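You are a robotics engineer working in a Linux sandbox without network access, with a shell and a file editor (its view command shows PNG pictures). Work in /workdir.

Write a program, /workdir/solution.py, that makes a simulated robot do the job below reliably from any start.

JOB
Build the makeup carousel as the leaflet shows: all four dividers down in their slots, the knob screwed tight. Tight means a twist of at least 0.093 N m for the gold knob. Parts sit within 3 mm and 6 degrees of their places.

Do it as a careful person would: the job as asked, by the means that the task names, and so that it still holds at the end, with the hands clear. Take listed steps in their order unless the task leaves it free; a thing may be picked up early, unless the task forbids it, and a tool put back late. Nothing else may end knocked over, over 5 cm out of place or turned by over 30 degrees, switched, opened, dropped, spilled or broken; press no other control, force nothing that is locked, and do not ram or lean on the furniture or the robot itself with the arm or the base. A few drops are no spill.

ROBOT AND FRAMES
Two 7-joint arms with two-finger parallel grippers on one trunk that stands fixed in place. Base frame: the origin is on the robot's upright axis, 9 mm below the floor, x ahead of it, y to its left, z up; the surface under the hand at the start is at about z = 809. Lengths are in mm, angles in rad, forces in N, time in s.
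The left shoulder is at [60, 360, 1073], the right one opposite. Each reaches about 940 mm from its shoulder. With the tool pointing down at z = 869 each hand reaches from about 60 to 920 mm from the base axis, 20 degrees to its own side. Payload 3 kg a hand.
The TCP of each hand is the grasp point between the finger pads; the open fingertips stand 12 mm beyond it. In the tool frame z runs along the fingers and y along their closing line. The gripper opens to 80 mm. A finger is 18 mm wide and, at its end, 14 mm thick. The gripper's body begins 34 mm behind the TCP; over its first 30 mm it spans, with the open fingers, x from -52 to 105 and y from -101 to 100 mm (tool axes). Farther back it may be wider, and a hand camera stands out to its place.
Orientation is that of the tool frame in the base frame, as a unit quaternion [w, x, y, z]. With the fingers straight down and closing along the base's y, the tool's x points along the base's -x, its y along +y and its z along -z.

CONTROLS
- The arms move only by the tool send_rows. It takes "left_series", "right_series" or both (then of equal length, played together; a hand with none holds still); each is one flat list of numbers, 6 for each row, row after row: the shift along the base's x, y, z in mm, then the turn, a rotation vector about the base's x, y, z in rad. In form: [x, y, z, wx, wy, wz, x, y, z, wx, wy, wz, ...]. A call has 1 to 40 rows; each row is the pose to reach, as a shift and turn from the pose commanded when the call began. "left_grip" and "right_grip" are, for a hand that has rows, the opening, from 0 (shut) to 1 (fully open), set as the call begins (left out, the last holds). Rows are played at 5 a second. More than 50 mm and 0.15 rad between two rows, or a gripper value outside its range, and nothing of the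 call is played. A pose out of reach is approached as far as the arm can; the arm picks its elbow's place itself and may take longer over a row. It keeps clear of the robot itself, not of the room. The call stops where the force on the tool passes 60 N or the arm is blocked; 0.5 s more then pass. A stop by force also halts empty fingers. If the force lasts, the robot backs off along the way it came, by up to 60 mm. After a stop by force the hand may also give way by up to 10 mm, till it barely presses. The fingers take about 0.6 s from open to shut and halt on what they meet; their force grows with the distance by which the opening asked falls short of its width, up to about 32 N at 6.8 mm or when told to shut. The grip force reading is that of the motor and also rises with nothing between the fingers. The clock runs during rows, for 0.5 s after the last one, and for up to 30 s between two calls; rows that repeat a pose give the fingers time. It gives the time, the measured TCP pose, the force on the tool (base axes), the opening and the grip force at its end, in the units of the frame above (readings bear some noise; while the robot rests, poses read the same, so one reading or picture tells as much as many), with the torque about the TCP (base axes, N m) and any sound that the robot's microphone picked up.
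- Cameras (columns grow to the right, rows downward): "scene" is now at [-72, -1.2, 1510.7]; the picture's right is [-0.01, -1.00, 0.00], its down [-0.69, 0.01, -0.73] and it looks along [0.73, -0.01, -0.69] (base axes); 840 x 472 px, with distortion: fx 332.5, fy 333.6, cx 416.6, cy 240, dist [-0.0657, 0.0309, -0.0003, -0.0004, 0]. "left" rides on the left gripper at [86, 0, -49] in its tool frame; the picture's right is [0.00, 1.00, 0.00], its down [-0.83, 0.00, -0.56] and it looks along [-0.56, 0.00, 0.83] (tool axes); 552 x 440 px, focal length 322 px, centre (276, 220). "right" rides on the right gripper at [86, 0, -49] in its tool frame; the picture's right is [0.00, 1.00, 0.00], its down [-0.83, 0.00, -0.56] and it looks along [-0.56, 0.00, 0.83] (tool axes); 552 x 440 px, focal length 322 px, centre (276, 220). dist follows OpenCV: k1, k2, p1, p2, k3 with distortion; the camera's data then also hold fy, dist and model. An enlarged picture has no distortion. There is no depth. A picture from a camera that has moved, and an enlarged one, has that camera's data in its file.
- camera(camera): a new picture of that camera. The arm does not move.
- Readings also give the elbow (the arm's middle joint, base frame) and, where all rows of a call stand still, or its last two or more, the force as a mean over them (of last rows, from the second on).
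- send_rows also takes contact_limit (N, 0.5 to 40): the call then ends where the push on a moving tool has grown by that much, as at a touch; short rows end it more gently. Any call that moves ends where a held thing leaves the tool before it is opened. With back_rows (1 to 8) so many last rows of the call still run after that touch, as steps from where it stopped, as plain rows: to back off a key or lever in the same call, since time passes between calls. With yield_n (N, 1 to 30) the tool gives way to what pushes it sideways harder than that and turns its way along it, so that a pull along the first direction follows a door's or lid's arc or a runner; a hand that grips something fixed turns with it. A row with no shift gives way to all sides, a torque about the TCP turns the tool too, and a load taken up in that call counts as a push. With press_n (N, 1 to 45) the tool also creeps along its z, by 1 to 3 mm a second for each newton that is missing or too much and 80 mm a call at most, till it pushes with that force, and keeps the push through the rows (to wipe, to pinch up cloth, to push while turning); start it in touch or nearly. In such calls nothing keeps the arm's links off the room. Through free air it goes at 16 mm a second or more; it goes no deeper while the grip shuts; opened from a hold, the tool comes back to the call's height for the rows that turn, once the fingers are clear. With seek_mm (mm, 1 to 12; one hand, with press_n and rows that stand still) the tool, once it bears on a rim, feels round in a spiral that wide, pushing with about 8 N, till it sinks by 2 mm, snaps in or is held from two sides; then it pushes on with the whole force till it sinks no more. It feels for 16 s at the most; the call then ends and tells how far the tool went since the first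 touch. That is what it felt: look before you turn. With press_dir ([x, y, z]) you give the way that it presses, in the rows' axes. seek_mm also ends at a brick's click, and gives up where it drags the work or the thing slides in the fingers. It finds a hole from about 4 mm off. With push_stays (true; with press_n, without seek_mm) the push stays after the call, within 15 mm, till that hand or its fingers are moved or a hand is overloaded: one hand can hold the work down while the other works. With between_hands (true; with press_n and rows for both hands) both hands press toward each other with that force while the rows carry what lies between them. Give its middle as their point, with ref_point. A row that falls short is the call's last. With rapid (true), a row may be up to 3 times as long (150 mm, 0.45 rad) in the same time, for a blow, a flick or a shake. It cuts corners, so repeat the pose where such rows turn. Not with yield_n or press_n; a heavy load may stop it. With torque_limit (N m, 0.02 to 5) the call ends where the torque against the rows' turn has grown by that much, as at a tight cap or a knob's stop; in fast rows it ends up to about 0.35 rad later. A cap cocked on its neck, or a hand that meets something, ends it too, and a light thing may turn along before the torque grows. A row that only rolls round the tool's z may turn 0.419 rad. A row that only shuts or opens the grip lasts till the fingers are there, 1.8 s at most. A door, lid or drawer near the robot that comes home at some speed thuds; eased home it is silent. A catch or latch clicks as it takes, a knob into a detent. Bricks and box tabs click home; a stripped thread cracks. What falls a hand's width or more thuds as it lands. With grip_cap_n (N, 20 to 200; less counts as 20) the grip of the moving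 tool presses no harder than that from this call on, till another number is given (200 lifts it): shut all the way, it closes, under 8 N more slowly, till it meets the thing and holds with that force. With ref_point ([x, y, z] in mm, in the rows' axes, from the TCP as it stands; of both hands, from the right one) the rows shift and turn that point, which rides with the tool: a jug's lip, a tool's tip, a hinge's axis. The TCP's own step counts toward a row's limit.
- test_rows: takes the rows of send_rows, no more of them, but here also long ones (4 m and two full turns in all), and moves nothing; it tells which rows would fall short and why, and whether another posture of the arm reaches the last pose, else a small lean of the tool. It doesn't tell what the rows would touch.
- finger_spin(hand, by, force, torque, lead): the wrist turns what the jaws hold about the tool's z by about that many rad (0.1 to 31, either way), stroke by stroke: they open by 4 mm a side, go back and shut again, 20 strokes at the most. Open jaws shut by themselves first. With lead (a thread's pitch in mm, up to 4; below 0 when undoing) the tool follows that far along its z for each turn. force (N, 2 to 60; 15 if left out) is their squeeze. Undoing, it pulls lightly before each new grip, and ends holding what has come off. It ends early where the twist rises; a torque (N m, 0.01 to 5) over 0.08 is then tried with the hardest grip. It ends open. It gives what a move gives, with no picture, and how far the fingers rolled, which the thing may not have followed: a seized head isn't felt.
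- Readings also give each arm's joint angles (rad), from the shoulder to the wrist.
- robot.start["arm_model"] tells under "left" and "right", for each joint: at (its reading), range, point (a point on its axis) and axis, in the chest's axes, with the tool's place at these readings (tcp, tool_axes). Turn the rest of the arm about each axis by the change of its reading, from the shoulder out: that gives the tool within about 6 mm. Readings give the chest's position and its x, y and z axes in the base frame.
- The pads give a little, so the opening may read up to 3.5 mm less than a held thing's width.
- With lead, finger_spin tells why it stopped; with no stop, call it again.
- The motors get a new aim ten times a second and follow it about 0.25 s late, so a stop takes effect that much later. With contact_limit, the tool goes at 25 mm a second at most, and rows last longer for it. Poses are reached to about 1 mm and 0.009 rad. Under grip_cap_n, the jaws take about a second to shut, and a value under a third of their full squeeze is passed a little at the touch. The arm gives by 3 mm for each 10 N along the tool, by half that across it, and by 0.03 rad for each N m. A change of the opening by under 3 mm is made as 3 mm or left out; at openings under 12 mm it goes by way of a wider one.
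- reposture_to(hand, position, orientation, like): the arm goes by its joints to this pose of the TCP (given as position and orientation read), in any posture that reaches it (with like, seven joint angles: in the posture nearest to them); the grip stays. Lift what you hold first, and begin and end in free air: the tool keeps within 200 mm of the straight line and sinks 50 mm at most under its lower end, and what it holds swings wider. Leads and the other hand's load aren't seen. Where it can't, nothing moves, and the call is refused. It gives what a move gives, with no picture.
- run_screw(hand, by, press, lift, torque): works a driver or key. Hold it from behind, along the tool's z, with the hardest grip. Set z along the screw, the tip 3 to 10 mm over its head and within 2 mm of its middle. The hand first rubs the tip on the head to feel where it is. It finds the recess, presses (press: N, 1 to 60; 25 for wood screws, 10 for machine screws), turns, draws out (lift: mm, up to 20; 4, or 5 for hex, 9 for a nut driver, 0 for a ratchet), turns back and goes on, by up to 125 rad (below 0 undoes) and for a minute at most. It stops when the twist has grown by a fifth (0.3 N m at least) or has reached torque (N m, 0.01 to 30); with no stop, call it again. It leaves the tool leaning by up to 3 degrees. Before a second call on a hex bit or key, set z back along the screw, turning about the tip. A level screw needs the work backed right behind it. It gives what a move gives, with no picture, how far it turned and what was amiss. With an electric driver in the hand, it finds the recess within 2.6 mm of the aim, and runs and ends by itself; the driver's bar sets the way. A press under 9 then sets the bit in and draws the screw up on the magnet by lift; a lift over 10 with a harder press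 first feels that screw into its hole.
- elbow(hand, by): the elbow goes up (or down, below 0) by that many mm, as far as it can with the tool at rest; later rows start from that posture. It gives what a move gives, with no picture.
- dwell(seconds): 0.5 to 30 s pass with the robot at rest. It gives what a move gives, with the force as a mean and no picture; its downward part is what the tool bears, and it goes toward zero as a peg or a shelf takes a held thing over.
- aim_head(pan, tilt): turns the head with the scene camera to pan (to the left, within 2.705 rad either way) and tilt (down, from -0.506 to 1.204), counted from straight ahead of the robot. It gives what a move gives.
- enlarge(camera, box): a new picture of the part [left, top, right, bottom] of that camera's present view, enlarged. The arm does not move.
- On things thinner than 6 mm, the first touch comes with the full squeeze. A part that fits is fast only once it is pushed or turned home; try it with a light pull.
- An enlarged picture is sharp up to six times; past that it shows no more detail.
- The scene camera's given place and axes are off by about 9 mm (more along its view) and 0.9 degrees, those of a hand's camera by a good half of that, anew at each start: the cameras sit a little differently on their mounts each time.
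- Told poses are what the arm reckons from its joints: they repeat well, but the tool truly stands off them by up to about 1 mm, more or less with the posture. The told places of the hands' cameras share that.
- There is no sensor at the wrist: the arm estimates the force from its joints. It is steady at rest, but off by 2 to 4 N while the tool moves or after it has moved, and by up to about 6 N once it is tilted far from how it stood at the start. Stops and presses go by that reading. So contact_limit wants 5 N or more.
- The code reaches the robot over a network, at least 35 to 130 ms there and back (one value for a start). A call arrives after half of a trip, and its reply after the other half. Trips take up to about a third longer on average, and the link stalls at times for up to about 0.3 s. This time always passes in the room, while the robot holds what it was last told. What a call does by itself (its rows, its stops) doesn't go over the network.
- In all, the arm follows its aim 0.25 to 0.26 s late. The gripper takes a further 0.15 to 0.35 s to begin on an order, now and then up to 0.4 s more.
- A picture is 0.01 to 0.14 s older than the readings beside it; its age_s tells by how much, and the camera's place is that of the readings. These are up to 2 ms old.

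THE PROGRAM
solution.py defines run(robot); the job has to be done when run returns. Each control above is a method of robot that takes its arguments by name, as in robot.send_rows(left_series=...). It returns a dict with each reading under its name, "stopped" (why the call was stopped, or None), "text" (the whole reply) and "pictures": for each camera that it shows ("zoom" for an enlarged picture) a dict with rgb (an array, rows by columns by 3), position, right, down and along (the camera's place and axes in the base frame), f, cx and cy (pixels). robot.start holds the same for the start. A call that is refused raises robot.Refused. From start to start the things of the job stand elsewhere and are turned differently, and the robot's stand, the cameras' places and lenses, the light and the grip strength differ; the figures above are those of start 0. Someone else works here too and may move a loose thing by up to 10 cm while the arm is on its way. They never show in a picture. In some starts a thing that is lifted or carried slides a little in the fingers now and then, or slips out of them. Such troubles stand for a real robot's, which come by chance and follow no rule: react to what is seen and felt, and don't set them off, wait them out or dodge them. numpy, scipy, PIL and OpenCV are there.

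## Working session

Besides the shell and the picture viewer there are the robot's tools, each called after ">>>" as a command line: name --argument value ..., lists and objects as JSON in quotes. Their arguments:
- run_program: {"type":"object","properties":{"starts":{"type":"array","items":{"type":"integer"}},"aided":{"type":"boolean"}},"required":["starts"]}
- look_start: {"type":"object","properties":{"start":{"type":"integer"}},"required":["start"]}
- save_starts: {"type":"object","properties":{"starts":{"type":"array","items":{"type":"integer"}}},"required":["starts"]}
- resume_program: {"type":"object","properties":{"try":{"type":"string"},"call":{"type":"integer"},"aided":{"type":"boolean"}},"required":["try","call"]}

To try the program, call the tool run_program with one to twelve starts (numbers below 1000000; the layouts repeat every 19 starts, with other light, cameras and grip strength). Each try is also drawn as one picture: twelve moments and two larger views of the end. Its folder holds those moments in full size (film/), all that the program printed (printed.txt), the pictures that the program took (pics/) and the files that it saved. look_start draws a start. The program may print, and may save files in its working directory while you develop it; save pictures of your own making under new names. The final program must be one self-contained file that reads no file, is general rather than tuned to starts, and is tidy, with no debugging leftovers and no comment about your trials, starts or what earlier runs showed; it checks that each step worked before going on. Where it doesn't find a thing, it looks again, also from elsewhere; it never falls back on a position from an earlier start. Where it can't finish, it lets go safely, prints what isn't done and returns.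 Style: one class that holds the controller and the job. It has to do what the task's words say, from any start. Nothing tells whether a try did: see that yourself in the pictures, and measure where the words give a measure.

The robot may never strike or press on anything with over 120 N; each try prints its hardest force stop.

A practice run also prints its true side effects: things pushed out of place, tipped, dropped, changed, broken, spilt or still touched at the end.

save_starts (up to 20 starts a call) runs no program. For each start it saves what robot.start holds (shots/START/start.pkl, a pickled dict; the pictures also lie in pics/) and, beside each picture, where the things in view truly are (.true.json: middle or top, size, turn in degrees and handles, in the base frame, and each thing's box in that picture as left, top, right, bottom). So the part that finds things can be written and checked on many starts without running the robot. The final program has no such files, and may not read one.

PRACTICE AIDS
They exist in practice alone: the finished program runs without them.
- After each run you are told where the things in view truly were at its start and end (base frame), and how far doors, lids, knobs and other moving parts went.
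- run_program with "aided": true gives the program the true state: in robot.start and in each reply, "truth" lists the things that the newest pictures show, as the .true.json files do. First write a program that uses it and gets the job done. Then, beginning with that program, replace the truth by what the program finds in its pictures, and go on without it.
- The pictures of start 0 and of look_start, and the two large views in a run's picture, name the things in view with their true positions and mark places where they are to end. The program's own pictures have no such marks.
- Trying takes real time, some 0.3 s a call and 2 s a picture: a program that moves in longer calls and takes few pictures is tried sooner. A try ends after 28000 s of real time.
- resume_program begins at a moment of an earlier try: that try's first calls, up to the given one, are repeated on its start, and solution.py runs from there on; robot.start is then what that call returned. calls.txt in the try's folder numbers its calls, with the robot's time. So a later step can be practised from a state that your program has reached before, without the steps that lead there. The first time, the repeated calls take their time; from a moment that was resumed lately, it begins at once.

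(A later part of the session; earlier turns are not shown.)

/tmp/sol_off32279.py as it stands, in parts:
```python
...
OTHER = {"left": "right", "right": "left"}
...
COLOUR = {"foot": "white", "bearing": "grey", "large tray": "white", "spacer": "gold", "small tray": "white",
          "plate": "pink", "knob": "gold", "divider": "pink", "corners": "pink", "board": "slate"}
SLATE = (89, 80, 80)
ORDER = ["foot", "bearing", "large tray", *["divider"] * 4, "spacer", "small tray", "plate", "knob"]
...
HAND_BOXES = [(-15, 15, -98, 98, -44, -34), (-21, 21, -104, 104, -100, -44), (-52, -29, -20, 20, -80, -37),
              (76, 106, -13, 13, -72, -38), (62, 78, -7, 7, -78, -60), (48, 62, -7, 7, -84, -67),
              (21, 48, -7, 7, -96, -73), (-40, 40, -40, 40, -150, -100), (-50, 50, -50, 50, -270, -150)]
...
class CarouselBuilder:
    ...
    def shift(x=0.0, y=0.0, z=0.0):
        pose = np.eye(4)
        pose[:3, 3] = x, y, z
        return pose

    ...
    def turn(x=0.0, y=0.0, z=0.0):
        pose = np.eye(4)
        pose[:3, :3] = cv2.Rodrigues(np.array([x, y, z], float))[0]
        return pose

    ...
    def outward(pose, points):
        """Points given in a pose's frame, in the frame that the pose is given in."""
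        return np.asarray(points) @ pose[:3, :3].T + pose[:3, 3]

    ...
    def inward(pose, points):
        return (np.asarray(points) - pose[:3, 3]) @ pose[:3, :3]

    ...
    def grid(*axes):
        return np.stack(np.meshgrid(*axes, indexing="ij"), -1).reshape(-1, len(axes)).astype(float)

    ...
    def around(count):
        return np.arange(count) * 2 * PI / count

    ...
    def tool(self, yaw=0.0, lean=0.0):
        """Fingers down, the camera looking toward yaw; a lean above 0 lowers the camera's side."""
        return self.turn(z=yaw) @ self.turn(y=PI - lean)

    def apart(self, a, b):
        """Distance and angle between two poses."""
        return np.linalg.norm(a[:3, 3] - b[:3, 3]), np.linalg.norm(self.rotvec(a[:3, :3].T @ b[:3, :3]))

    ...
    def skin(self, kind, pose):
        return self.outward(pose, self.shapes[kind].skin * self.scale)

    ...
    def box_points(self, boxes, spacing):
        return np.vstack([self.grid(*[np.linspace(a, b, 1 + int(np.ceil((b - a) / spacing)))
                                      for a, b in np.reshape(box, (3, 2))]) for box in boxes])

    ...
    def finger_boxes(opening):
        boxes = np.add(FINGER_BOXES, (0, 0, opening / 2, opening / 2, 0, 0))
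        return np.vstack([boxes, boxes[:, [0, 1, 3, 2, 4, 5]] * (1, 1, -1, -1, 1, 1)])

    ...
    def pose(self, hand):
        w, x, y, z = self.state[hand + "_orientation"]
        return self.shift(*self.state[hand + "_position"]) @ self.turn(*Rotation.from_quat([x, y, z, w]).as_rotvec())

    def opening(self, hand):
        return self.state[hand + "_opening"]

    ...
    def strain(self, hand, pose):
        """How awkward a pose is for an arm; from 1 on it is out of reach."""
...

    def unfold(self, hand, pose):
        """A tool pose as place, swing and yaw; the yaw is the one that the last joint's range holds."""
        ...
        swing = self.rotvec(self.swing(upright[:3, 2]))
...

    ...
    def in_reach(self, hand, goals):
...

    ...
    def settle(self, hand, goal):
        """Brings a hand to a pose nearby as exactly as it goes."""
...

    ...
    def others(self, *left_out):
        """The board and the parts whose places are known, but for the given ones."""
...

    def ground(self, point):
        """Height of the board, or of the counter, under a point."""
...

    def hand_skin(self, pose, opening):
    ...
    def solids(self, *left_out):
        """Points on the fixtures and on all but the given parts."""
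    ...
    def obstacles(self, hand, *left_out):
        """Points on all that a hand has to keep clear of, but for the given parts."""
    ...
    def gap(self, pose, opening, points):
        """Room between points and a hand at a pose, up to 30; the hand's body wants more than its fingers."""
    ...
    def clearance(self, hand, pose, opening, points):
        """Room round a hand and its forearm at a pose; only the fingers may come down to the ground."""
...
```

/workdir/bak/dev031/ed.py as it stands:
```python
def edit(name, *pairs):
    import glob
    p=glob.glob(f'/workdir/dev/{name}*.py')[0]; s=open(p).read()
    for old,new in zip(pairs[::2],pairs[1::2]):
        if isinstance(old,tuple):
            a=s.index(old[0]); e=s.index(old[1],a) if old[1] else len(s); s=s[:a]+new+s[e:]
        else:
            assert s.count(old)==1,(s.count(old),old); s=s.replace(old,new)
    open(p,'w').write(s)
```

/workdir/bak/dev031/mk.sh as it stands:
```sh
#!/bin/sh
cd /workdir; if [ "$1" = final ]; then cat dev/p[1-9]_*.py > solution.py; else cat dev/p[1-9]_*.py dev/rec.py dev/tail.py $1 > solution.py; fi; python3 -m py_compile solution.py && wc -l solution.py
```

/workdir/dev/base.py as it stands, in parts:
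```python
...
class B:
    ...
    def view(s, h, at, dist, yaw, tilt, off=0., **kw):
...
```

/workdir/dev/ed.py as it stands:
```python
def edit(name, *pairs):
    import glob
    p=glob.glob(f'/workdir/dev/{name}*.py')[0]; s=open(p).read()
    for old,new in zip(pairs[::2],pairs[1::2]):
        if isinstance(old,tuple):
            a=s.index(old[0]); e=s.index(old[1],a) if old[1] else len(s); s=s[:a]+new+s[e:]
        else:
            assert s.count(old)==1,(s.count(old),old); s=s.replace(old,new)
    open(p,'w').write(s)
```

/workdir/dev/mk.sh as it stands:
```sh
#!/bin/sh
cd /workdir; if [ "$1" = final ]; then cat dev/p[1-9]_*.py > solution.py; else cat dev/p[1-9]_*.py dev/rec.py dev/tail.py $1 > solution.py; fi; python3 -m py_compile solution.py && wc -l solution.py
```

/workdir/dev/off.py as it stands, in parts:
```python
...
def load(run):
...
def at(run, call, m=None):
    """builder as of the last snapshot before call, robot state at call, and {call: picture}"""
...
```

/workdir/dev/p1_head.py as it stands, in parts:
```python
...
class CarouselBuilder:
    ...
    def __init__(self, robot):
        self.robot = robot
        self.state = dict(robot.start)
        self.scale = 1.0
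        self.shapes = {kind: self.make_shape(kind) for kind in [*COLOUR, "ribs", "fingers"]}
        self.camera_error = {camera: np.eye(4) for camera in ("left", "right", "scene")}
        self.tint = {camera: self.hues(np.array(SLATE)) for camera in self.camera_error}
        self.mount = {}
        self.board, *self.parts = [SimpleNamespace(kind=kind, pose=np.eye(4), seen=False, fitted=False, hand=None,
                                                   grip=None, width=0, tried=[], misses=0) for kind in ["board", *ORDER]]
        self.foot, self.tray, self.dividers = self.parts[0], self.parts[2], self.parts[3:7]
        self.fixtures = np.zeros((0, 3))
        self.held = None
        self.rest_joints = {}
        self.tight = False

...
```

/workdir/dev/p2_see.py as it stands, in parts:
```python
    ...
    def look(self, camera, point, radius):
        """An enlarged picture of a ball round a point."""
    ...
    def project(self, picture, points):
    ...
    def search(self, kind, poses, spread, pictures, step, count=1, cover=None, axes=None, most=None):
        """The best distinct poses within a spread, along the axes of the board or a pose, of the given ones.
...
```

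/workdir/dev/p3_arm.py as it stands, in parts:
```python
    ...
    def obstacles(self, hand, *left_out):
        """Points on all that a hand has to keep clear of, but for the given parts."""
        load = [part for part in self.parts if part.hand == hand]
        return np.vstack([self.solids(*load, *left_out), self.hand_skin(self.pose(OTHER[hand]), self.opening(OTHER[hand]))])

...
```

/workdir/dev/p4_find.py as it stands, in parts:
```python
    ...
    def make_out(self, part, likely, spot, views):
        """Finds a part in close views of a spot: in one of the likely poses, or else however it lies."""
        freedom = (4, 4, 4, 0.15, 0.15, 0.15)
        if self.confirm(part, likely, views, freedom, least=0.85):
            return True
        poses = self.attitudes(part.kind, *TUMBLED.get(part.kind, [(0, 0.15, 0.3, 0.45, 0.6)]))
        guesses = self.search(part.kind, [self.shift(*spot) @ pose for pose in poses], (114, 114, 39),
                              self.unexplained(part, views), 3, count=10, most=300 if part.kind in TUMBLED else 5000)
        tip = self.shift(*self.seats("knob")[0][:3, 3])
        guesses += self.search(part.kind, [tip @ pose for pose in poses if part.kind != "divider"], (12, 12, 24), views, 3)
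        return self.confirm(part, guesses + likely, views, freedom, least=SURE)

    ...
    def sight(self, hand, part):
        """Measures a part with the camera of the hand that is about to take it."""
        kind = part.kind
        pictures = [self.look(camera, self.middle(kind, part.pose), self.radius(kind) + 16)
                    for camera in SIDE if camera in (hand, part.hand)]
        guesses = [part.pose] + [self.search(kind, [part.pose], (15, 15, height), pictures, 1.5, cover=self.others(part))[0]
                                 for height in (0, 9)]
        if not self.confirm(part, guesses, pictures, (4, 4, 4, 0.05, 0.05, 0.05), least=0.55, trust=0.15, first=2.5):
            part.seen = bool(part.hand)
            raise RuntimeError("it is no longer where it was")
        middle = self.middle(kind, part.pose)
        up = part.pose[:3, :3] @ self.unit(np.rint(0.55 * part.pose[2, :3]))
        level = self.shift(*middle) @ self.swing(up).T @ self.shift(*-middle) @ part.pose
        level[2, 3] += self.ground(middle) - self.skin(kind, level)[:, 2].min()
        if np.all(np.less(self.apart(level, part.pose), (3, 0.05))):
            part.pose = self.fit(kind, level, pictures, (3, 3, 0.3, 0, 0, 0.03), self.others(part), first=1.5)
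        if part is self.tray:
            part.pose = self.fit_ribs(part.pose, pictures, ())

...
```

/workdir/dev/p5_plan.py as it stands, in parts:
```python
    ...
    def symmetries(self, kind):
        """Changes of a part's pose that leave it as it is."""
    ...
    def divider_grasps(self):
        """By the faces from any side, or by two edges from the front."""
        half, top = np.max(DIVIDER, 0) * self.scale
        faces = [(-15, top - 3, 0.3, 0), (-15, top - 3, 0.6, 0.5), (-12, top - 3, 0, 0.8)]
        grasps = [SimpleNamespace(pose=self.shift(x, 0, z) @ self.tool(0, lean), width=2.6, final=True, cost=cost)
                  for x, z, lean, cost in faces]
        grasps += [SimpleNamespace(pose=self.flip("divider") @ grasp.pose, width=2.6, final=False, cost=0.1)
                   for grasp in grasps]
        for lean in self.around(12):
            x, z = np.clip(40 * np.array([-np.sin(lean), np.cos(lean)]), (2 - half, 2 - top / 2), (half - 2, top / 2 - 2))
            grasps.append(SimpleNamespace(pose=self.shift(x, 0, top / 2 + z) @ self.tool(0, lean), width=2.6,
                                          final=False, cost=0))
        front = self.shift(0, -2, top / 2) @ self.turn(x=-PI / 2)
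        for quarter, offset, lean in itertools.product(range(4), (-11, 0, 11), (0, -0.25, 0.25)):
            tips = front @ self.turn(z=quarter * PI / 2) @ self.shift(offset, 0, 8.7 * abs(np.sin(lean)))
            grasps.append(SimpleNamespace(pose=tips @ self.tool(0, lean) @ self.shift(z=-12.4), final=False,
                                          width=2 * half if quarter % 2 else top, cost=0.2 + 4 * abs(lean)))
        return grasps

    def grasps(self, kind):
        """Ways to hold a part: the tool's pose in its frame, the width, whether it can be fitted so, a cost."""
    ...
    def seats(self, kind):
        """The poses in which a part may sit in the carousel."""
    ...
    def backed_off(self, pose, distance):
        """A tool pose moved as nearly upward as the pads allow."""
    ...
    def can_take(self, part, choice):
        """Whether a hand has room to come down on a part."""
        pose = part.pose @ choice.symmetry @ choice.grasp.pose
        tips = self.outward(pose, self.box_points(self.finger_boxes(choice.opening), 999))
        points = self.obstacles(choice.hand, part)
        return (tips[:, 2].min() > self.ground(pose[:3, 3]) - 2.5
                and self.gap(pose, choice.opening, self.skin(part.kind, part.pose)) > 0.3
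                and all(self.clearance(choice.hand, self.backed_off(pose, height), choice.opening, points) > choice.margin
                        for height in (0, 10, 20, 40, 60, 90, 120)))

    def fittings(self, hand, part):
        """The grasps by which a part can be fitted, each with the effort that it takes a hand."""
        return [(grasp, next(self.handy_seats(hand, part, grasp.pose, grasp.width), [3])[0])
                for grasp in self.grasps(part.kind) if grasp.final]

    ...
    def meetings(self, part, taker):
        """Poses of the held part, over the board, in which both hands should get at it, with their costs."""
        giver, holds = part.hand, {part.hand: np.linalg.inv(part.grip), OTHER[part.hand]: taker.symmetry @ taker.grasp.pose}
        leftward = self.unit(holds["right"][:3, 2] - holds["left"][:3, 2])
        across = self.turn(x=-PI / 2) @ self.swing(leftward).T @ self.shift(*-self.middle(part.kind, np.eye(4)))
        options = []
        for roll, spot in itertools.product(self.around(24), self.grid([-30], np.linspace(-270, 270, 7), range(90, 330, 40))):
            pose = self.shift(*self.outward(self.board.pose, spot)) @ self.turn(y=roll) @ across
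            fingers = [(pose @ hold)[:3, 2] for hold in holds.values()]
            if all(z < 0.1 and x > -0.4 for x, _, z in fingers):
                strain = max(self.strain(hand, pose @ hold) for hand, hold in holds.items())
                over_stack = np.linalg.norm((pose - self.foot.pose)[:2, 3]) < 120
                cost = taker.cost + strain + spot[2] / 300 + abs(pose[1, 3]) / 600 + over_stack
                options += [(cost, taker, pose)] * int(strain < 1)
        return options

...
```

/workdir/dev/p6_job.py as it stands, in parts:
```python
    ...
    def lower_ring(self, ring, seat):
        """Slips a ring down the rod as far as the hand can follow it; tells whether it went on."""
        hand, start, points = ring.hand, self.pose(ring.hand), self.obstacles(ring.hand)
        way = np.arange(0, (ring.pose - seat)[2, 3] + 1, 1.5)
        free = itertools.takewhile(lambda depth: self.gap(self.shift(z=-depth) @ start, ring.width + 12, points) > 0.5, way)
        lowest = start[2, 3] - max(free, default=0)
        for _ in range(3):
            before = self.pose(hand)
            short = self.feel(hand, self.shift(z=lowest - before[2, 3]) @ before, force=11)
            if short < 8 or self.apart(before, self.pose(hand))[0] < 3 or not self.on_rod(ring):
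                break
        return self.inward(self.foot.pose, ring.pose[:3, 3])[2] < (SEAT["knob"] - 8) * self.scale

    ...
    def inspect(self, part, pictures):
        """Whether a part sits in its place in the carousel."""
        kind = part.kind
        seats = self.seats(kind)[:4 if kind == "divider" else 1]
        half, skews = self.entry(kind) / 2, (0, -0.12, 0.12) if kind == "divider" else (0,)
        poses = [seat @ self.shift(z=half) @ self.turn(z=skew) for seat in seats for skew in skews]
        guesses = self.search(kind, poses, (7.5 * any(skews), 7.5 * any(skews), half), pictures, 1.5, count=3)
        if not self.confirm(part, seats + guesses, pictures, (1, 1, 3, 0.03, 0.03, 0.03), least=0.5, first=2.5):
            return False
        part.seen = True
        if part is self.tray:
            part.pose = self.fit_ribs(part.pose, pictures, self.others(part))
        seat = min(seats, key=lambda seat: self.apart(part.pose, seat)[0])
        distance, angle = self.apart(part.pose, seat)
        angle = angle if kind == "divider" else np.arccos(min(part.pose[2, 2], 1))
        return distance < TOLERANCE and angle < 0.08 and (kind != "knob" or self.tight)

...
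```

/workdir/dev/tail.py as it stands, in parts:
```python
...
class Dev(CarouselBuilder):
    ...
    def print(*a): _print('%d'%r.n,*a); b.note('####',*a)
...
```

```bash
cd /workdir/dev; cat > /tmp/g.py <<'E'
from off import *
import json
m,b,P=at('031_start52',400); np.set_printoptions(precision=2,suppress=True,linewidth=170)
g=next(g for g in b.grasps('knob') if g.final)
def eff(x,y,z0):
    return min(b.strain(h,b.shift(x,y,z0+152+25)@b.turn(z=a)@g.pose) for h in m.SIDE for a in b.around(6))
for s in range(100,119):
    T=json.load(open(glob.glob(f'/workdir/shots/{s}/pics/*scene.true.json')[0])); T=T['things'] if isinstance(T,dict) else T
    f=[t for t in T if t['name']=='carousel foot'][0]; B=[t for t in T if 'work board' in t['name']][0]; c=np.array(f['centre']); bc=np.array(B.get('centre') or B['top']); a=np.radians(B['yaw']+90)
    E=[]
    for d in b.around(24):
        p=c[:2]+65*np.array([np.cos(d),np.sin(d)])
        if abs((p-bc[:2])@[np.cos(a),np.sin(a)])<112-57: E.append(eff(*p,c[2]-82))
    print(s%19,c[:2],round((c-bc)[:2]@[np.cos(a),np.sin(a)]),round(eff(*c[:2],c[2]-82),2),len(E),np.mean(np.array(E)>=1).round(2),np.max(E).round(2))
E
./py /tmp/g.py
```

```text
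5 [690.  50.] 14 0.16 17 0.0 0.5Traceback (most recent call last):
  File "/tmp/g.py", line 9, in <module>
    f=[t for t in T if t['name']=='carousel foot'][0]; B=[t for t in T if 'work board' in t['name']][0]; c=np.array(f['centre']); bc=np.array(B.get('centre') or B['top']); a=np.radians(B['yaw']+90)
                                                         ~~~~~~~~~~~~~~~~~~~~~~~~~~~~~~~~~~~~~~~~~~~^^^
IndexError: list index out of range
```

```bash
cd /workdir/dev; cat > /tmp/g.py <<'E'
from off import *
m,b,P=at('031_start52',400); np.set_printoptions(precision=2,suppress=True,linewidth=170)
g=next(g for g in b.grasps('knob') if g.final)
def eff(x,y,z0):
    return min(b.strain(h,b.shift(x,y,z0+152+25)@b.turn(z=a)@g.pose) for h in m.SIDE for a in b.around(6))
done={}
for d in sorted(glob.glob('/workdir/runs/0[123]*')):
    if not os.path.exists(d+'/states.pkl') or int(d.split('start')[1])%19 in done: continue
    st=pickle.load(open(d+'/states.pkl','rb'))
    if not st: continue
    D=pickle.loads(st[min(st)]); c=D['foot'].pose[:3,3]; B=D['board'].pose; E=[]
    for a in b.around(24):
        p=c+65*np.array([np.cos(a),np.sin(a),0])
        if abs(b.inward(B,p)[0])<112-57: E.append(eff(*p))
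    done[int(d.split('start')[1])%19]=(c.round(),round(b.inward(B,c)[0]),round(eff(*c),2),len(E),np.mean(np.array(E)>=1).round(2),np.max(E).round(2))
for k in sorted(done): print(k,*done[k])
E
./py /tmp/g.py
```

```text
0 [630. -18. 816.] 15 0.06 17 0.0 0.1
1 [726.  10. 813.] 15 0.5 17 0.0 0.68
2 [661.   2. 809.] 17 0.14 17 0.0 0.15
3 [588.   4. 799.] -5 0.03 16 0.0 0.06
4 [628. -64. 800.] 15 0.03 17 0.0 0.12
5 [690.  50. 817.] 15 0.16 17 0.0 0.5
6 [566. -74. 801.] 14 0.01 17 0.0 0.03
7 [ 736. -118.  805.] 26 0.21 15 0.0 0.53
8 [730.  41. 807.] 14 0.38 17 0.0 0.95
9 [473.  41. 811.] -60 0.0 11 0.0 0.01
10 [597. -83. 816.] 14 0.01 17 0.0 0.05
11 [ 620. -114.  804.] -47 0.01 13 0.0 0.08
12 [ 679. -210.  803.] 13 0.03 18 0.0 0.12
13 [607. -44. 804.] -48 0.02 13 0.0 0.13
14 [662.  32. 804.] -28 0.1 15 0.0 0.45
15 [698. -38. 810.] 14 0.2 17 0.0 0.5
16 [723.  69. 813.] 15 0.26 17 0.0 0.89
17 [ 605. -131.  802.] -1 0.01 15 0.0 0.04
18 [ 620. -109.  802.] 15 0.01 17 0.0 0.06
```

```bash
cd /workdir; awk 'length>120{print FILENAME":"FNR":"$0}' dev/p[1-6]_*.py | cut -c5-; cat dev/p[1-6]_*.py > /tmp/all.py; python3 - <<'E'
import re
s=open('/tmp/all.py').read()
for n in set(re.findall(r'def (\w+)',s))|set(re.findall(r'\b([A-Z][A-Z_]{2,})\b',s)):
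    if len(re.findall(r'\b'+n+r'\b',s))<2: print('unused',n)
E
python3 -m pyflakes /tmp/all.py 2>&1 | head -3
```

```text
p1_head.py:105:                                                   grip=None, width=0, tried=[], misses=0) for kind in ["board", *ORDER]]
p1_head.py:189:        return np.array([(r * np.cos(a), r * np.sin(a), z) for r, z, *_ in rings for a in self.around(int(4 + 1.4 * r))])
p1_head.py:198:                for angle in self.around(4) for y in (-3.45, 3.45) for near, far, top in ((66.8, 74, 26), (12, 18.4, 37))]
p2_see.py:44:            cv2.fillConvexPoly(rgb, cv2.convexHull(self.project(picture, points).clip(-9e3, 9e3).astype(np.int32)), SLATE)
p2_see.py:295:        blend = SimpleNamespace(**{**vars(views[0]), "rgb": np.uint8(np.median([v.rgb for v in views], 0)), "cache": {}})
p3_arm.py:137:        return self.outward(pose, np.vstack([self.box_points(HAND_BOXES, 12), self.box_points(self.finger_boxes(opening), 4)]))
p3_arm.py:146:        return np.vstack([self.solids(*load, *left_out), self.hand_skin(self.pose(OTHER[hand]), self.opening(OTHER[hand]))])
p3_arm.py:190:                self.call("reposture_to", hand=hand, position=pose[:3, 3].tolist(), orientation=[w, x, y, z], like=joints)
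p4_find.py:5:        return self.shift(*point) @ self.tool(yaw, lean) @ self.shift(*-self.outward(self.mount[hand], (0, 0, distance)))
p4_find.py:122:            self.foot.pose = self.fit("foot", self.foot.pose, pictures, (1, 1, 0, 0, 0, 0), self.others(self.foot), first=1.5)
p4_find.py:152:        alike = [self.skin(other.kind, other.pose) for other in self.others(part) if COLOUR[other.kind] == COLOUR[part.kind]]
p4_find.py:185:        guesses += self.search(part.kind, [tip @ pose for pose in poses if part.kind != "divider"], (12, 12, 24), views, 3)
p4_find.py:223:        guesses = [part.pose] + [self.search(kind, [part.pose], (15, 15, height), pictures, 1.5, cover=self.others(part))[0]
p5_plan.py:30:            x, z = np.clip(40 * np.array([-np.sin(lean), np.cos(lean)]), (2 - half, 2 - top / 2), (half - 2, top / 2 - 2))
p5_plan.py:50:        return [slot for slot in slots if all(self.apart(slot, part.pose)[0] > 20 for part in self.parts if part.fitted)]
p5_plan.py:86:                and all(self.clearance(choice.hand, self.backed_off(pose, height), choice.opening, points) > choice.margin
p5_plan.py:97:        for (grasp, effort), symmetry in itertools.product(fittings, self.symmetries(kind)[::1 if kind == "divider" else 6]):
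p5_plan.py:119:        """The best way, if any, to take a part: ready to be fitted, else to be handed over, else to be put elsewhere."""
p5_plan.py:173:        giver, holds = part.hand, {part.hand: np.linalg.inv(part.grip), OTHER[part.hand]: taker.symmetry @ taker.grasp.pose}
p5_plan.py:177:        for roll, spot in itertools.product(self.around(24), self.grid([-30], np.linspace(-270, 270, 7), range(90, 330, 40))):
p5_plan.py:200:                if self.strain(hand, pose @ hold) < 1 and self.clearance(hand, pose @ hold, part.width + 12, points) > 5:
p6_job.py:35:                if (all(self.strain(hand, goal) < 1 and self.clearance(hand, goal, 0, points[hand]) > 3 for goal in goals)
p6_job.py:182:        free = itertools.takewhile(lambda depth: self.gap(self.shift(z=-depth) @ start, ring.width + 12, points) > 0.5, way)
p6_job.py:221:        points, hold, options = self.obstacles(hand, self.tray, *self.dividers), self.grasps("divider")[0].pose, [(2, [])]
p6_job.py:245:        self.settle(hand, self.shift(*(knob.pose @ grasp.pose)[:3, 3]) @ self.tool(self.unfold(hand, self.pose(hand))[5]))
unused INTER_CUBIC
unused BORDER_REPLICATE
unused __init__
unused INTER_AREA
python3.13: No module named pyflakes
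```

```bash
cd /workdir/dev; cat > /tmp/e.py <<'E'
from ed import edit
edit('p1',('''        self.board, *self.parts = [Simple''','''        self.foot, self.tray'''),'''        self.board, *self.parts = [
            SimpleNamespace(kind=kind, pose=np.eye(4), seen=False, fitted=False, hand=None, grip=None, width=0,
                            tried=[], misses=0) for kind in ["board", *ORDER]]
''','''z) for r, z, *_ in rings for a in''','''z)
                         for r, z, *_ in rings for a in''',
'''for y in (-3.45, 3.45) for near''','''for y in (-3.45, 3.45)
                for near''')
edit('p2','''            cv2.fillConvexPoly(rgb, cv2.convexHull(self.project(picture, points).clip(-9e3, 9e3).astype(np.int32)), SLATE)''',
'''            pixels = self.project(picture, points).clip(-9e3, 9e3).astype(np.int32)
            cv2.fillConvexPoly(rgb, cv2.convexHull(pixels), SLATE)''',
'''        blend = SimpleNamespace(**{**vars(views[0]), "rgb": np.uint8(np.median([v.rgb for v in views], 0)), "cache": {}})''',
'''        unmoving = np.uint8(np.median([view.rgb for view in views], 0))
        blend = SimpleNamespace(**{**vars(views[0]), "rgb": unmoving, "cache": {}})''')
edit('p3','''        return self.outward(pose, np.vstack([self.box_points(HAND_BOXES, 12), self.box_points(self.finger_boxes(opening), 4)]))''',
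'''        body, fingers = self.box_points(HAND_BOXES, 12), self.box_points(self.finger_boxes(opening), 4)
        return self.outward(pose, np.vstack([body, fingers]))''',
'''        load = [part for part in self.parts if part.hand == hand]
        return np.vstack([self.solids(*load, *left_out), self.hand_skin(self.pose(OTHER[hand]), self.opening(OTHER[hand]))])''',
'''        load, other = [part for part in self.parts if part.hand == hand], OTHER[hand]
        return np.vstack([self.solids(*load, *left_out), self.hand_skin(self.pose(other), self.opening(other))])''',
'''orientation=[w, x, y, z], like=joints)''','''orientation=[w, x, y, z],
                          like=joints)''')
edit('p4','''        return self.shift(*point) @ self.tool(yaw, lean) @ self.shift(*-self.outward(self.mount[hand], (0, 0, distance)))''',
'''        aim = self.outward(self.mount[hand], (0, 0, distance))
        return self.shift(*point) @ self.tool(yaw, lean) @ self.shift(*-aim)''',
'''(1, 1, 0, 0, 0, 0), self.others(self.foot), first=1.5)''','''(1, 1, 0, 0, 0, 0), self.others(self.foot),
                                      first=1.5)''',
'''        alike = [self.skin(other.kind, other.pose) for other in self.others(part) if COLOUR[other.kind] == COLOUR[part.kind]]''',
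'''        alike = [self.skin(other.kind, other.pose) for other in self.others(part)
                 if COLOUR[other.kind] == COLOUR[part.kind]]''',
'''        tip = self.shift(*self.seats("knob")[0][:3, 3])
        guesses += self.search(part.kind, [tip @ pose for pose in poses if part.kind != "divider"], (12, 12, 24), views, 3)''',
'''        if part.kind != "divider":
            rod_tip = self.shift(*self.seats("knob")[0][:3, 3])
            guesses += self.search(part.kind, [rod_tip @ pose for pose in poses], (12, 12, 24), views, 3)''',
'''        kind = part.kind
        pictures = [self.look(camera''','''        kind, cover = part.kind, self.others(part)
        pictures = [self.look(camera''','''pictures, 1.5, cover=self.others(part))[0]''','''pictures, 1.5, cover=cover)[0]''',
'''(3, 3, 0.3, 0, 0, 0.03), self.others(part), first''','''(3, 3, 0.3, 0, 0, 0.03), cover, first''')
edit('p5','''        for lean in self.around(12):
            x, z = np.clip(40 * np.array([-np.sin(lean), np.cos(lean)]), (2 - half, 2 - top / 2), (half - 2, top / 2 - 2))''',
'''        border = np.array([half, top / 2]) - 2
        for lean in self.around(12):
            x, z = np.clip(40 * np.array([-np.sin(lean), np.cos(lean)]), -border, border)''',
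'''        return [slot for slot in slots if all(self.apart(slot, part.pose)[0] > 20 for part in self.parts if part.fitted)]''',
'''        taken = [divider.pose for divider in self.dividers if divider.fitted]
        return [slot for slot in slots if all(self.apart(slot, pose)[0] > 20 for pose in taken)]''',
('''        points = self.obstacles(choice.hand, part)''','''    def fittings'''),
'''        points = self.obstacles(choice.hand, part)
        way = [self.backed_off(pose, height) for height in (0, 10, 20, 40, 60, 90, 120)]
        return (tips[:, 2].min() > self.ground(pose[:3, 3]) - 2.5
                and self.gap(pose, choice.opening, self.skin(part.kind, part.pose)) > 0.3
                and all(self.clearance(choice.hand, goal, choice.opening, points) > choice.margin for goal in way))

''','''        for (grasp, effort), symmetry in itertools.product(fittings, self.symmetries(kind)[::1 if kind == "divider" else 6]):''',
'''        symmetries = self.symmetries(kind)[::1 if kind == "divider" else 6]
        for (grasp, effort), symmetry in itertools.product(fittings, symmetries):''',
'''"""The best way, if any, to take a part: ready to be fitted, else to be handed over, else to be put elsewhere."""''',
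'''"""The best way, if any, to take a part: to be fitted, else to be handed over, else to be put elsewhere."""''',
'''        giver, holds = part.hand, {part.hand''','''        holds = {part.hand''',
'''        options = []
        for roll, spot in itertools.product(self.around(24), self.grid([-30], np.linspace(-270, 270, 7), range(90, 330, 40))):''',
'''        spots, options = self.grid([-30], np.linspace(-270, 270, 7), range(90, 330, 40)), []
        for roll, spot in itertools.product(self.around(24), spots):''',
'''                if self.strain(hand, pose @ hold) < 1 and self.clearance(hand, pose @ hold, part.width + 12, points) > 5:''',
'''                goal = pose @ hold
                if self.strain(hand, goal) < 1 and self.clearance(hand, goal, part.width + 12, points) > 5:''')
edit('p6','''points[hand]) > 3 for goal in goals)
                        and self.in_reach(hand, goals)):''','''points[hand]) > 3
                        for goal in goals) and self.in_reach(hand, goals)):''',
'''        way = np.arange(0, (ring.pose - seat)[2, 3] + 1, 1.5)
        free = itertools.takewhile(lambda depth: self.gap(self.shift(z=-depth) @ start, ring.width + 12, points) > 0.5, way)
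        lowest = start[2, 3] - max(free, default=0)''','''        way = [self.shift(z=-depth) @ start for depth in np.arange(0, (ring.pose - seat)[2, 3] + 1, 1.5)]
        free = itertools.takewhile(lambda pose: self.gap(pose, ring.width + 12, points) > 0.5, way)
        lowest = [start, *free][-1][2, 3]''',
'''        points, hold, options = self.obstacles(hand, self.tray, *self.dividers), self.grasps("divider")[0].pose, [(2, [])]
''','''        points, hold = self.obstacles(hand, self.tray, *self.dividers), self.grasps("divider")[0].pose
        options = [(2, [])]
''','''        self.settle(hand, self.shift(*(knob.pose @ grasp.pose)[:3, 3]) @ self.tool(self.unfold(hand, self.pose(hand))[5]))''',
'''        yaw = self.unfold(hand, self.pose(hand))[5]
        self.settle(hand, self.shift(*(knob.pose @ grasp.pose)[:3, 3]) @ self.tool(yaw))''')
E
./py /tmp/e.py; awk 'length>120{print FILENAME":"FNR}' p[1-6]_*.py; grep -n "giver" p5_plan.py; sh mk.sh
```

```text
98:        giver, found = self.hand_skin(hold, width + 8), []
102:            gap = min(self.gap(pose @ self.shift(z=-back), grasp.width + 12, giver) for back in (0, 15, 40))
1793 solution.py
```

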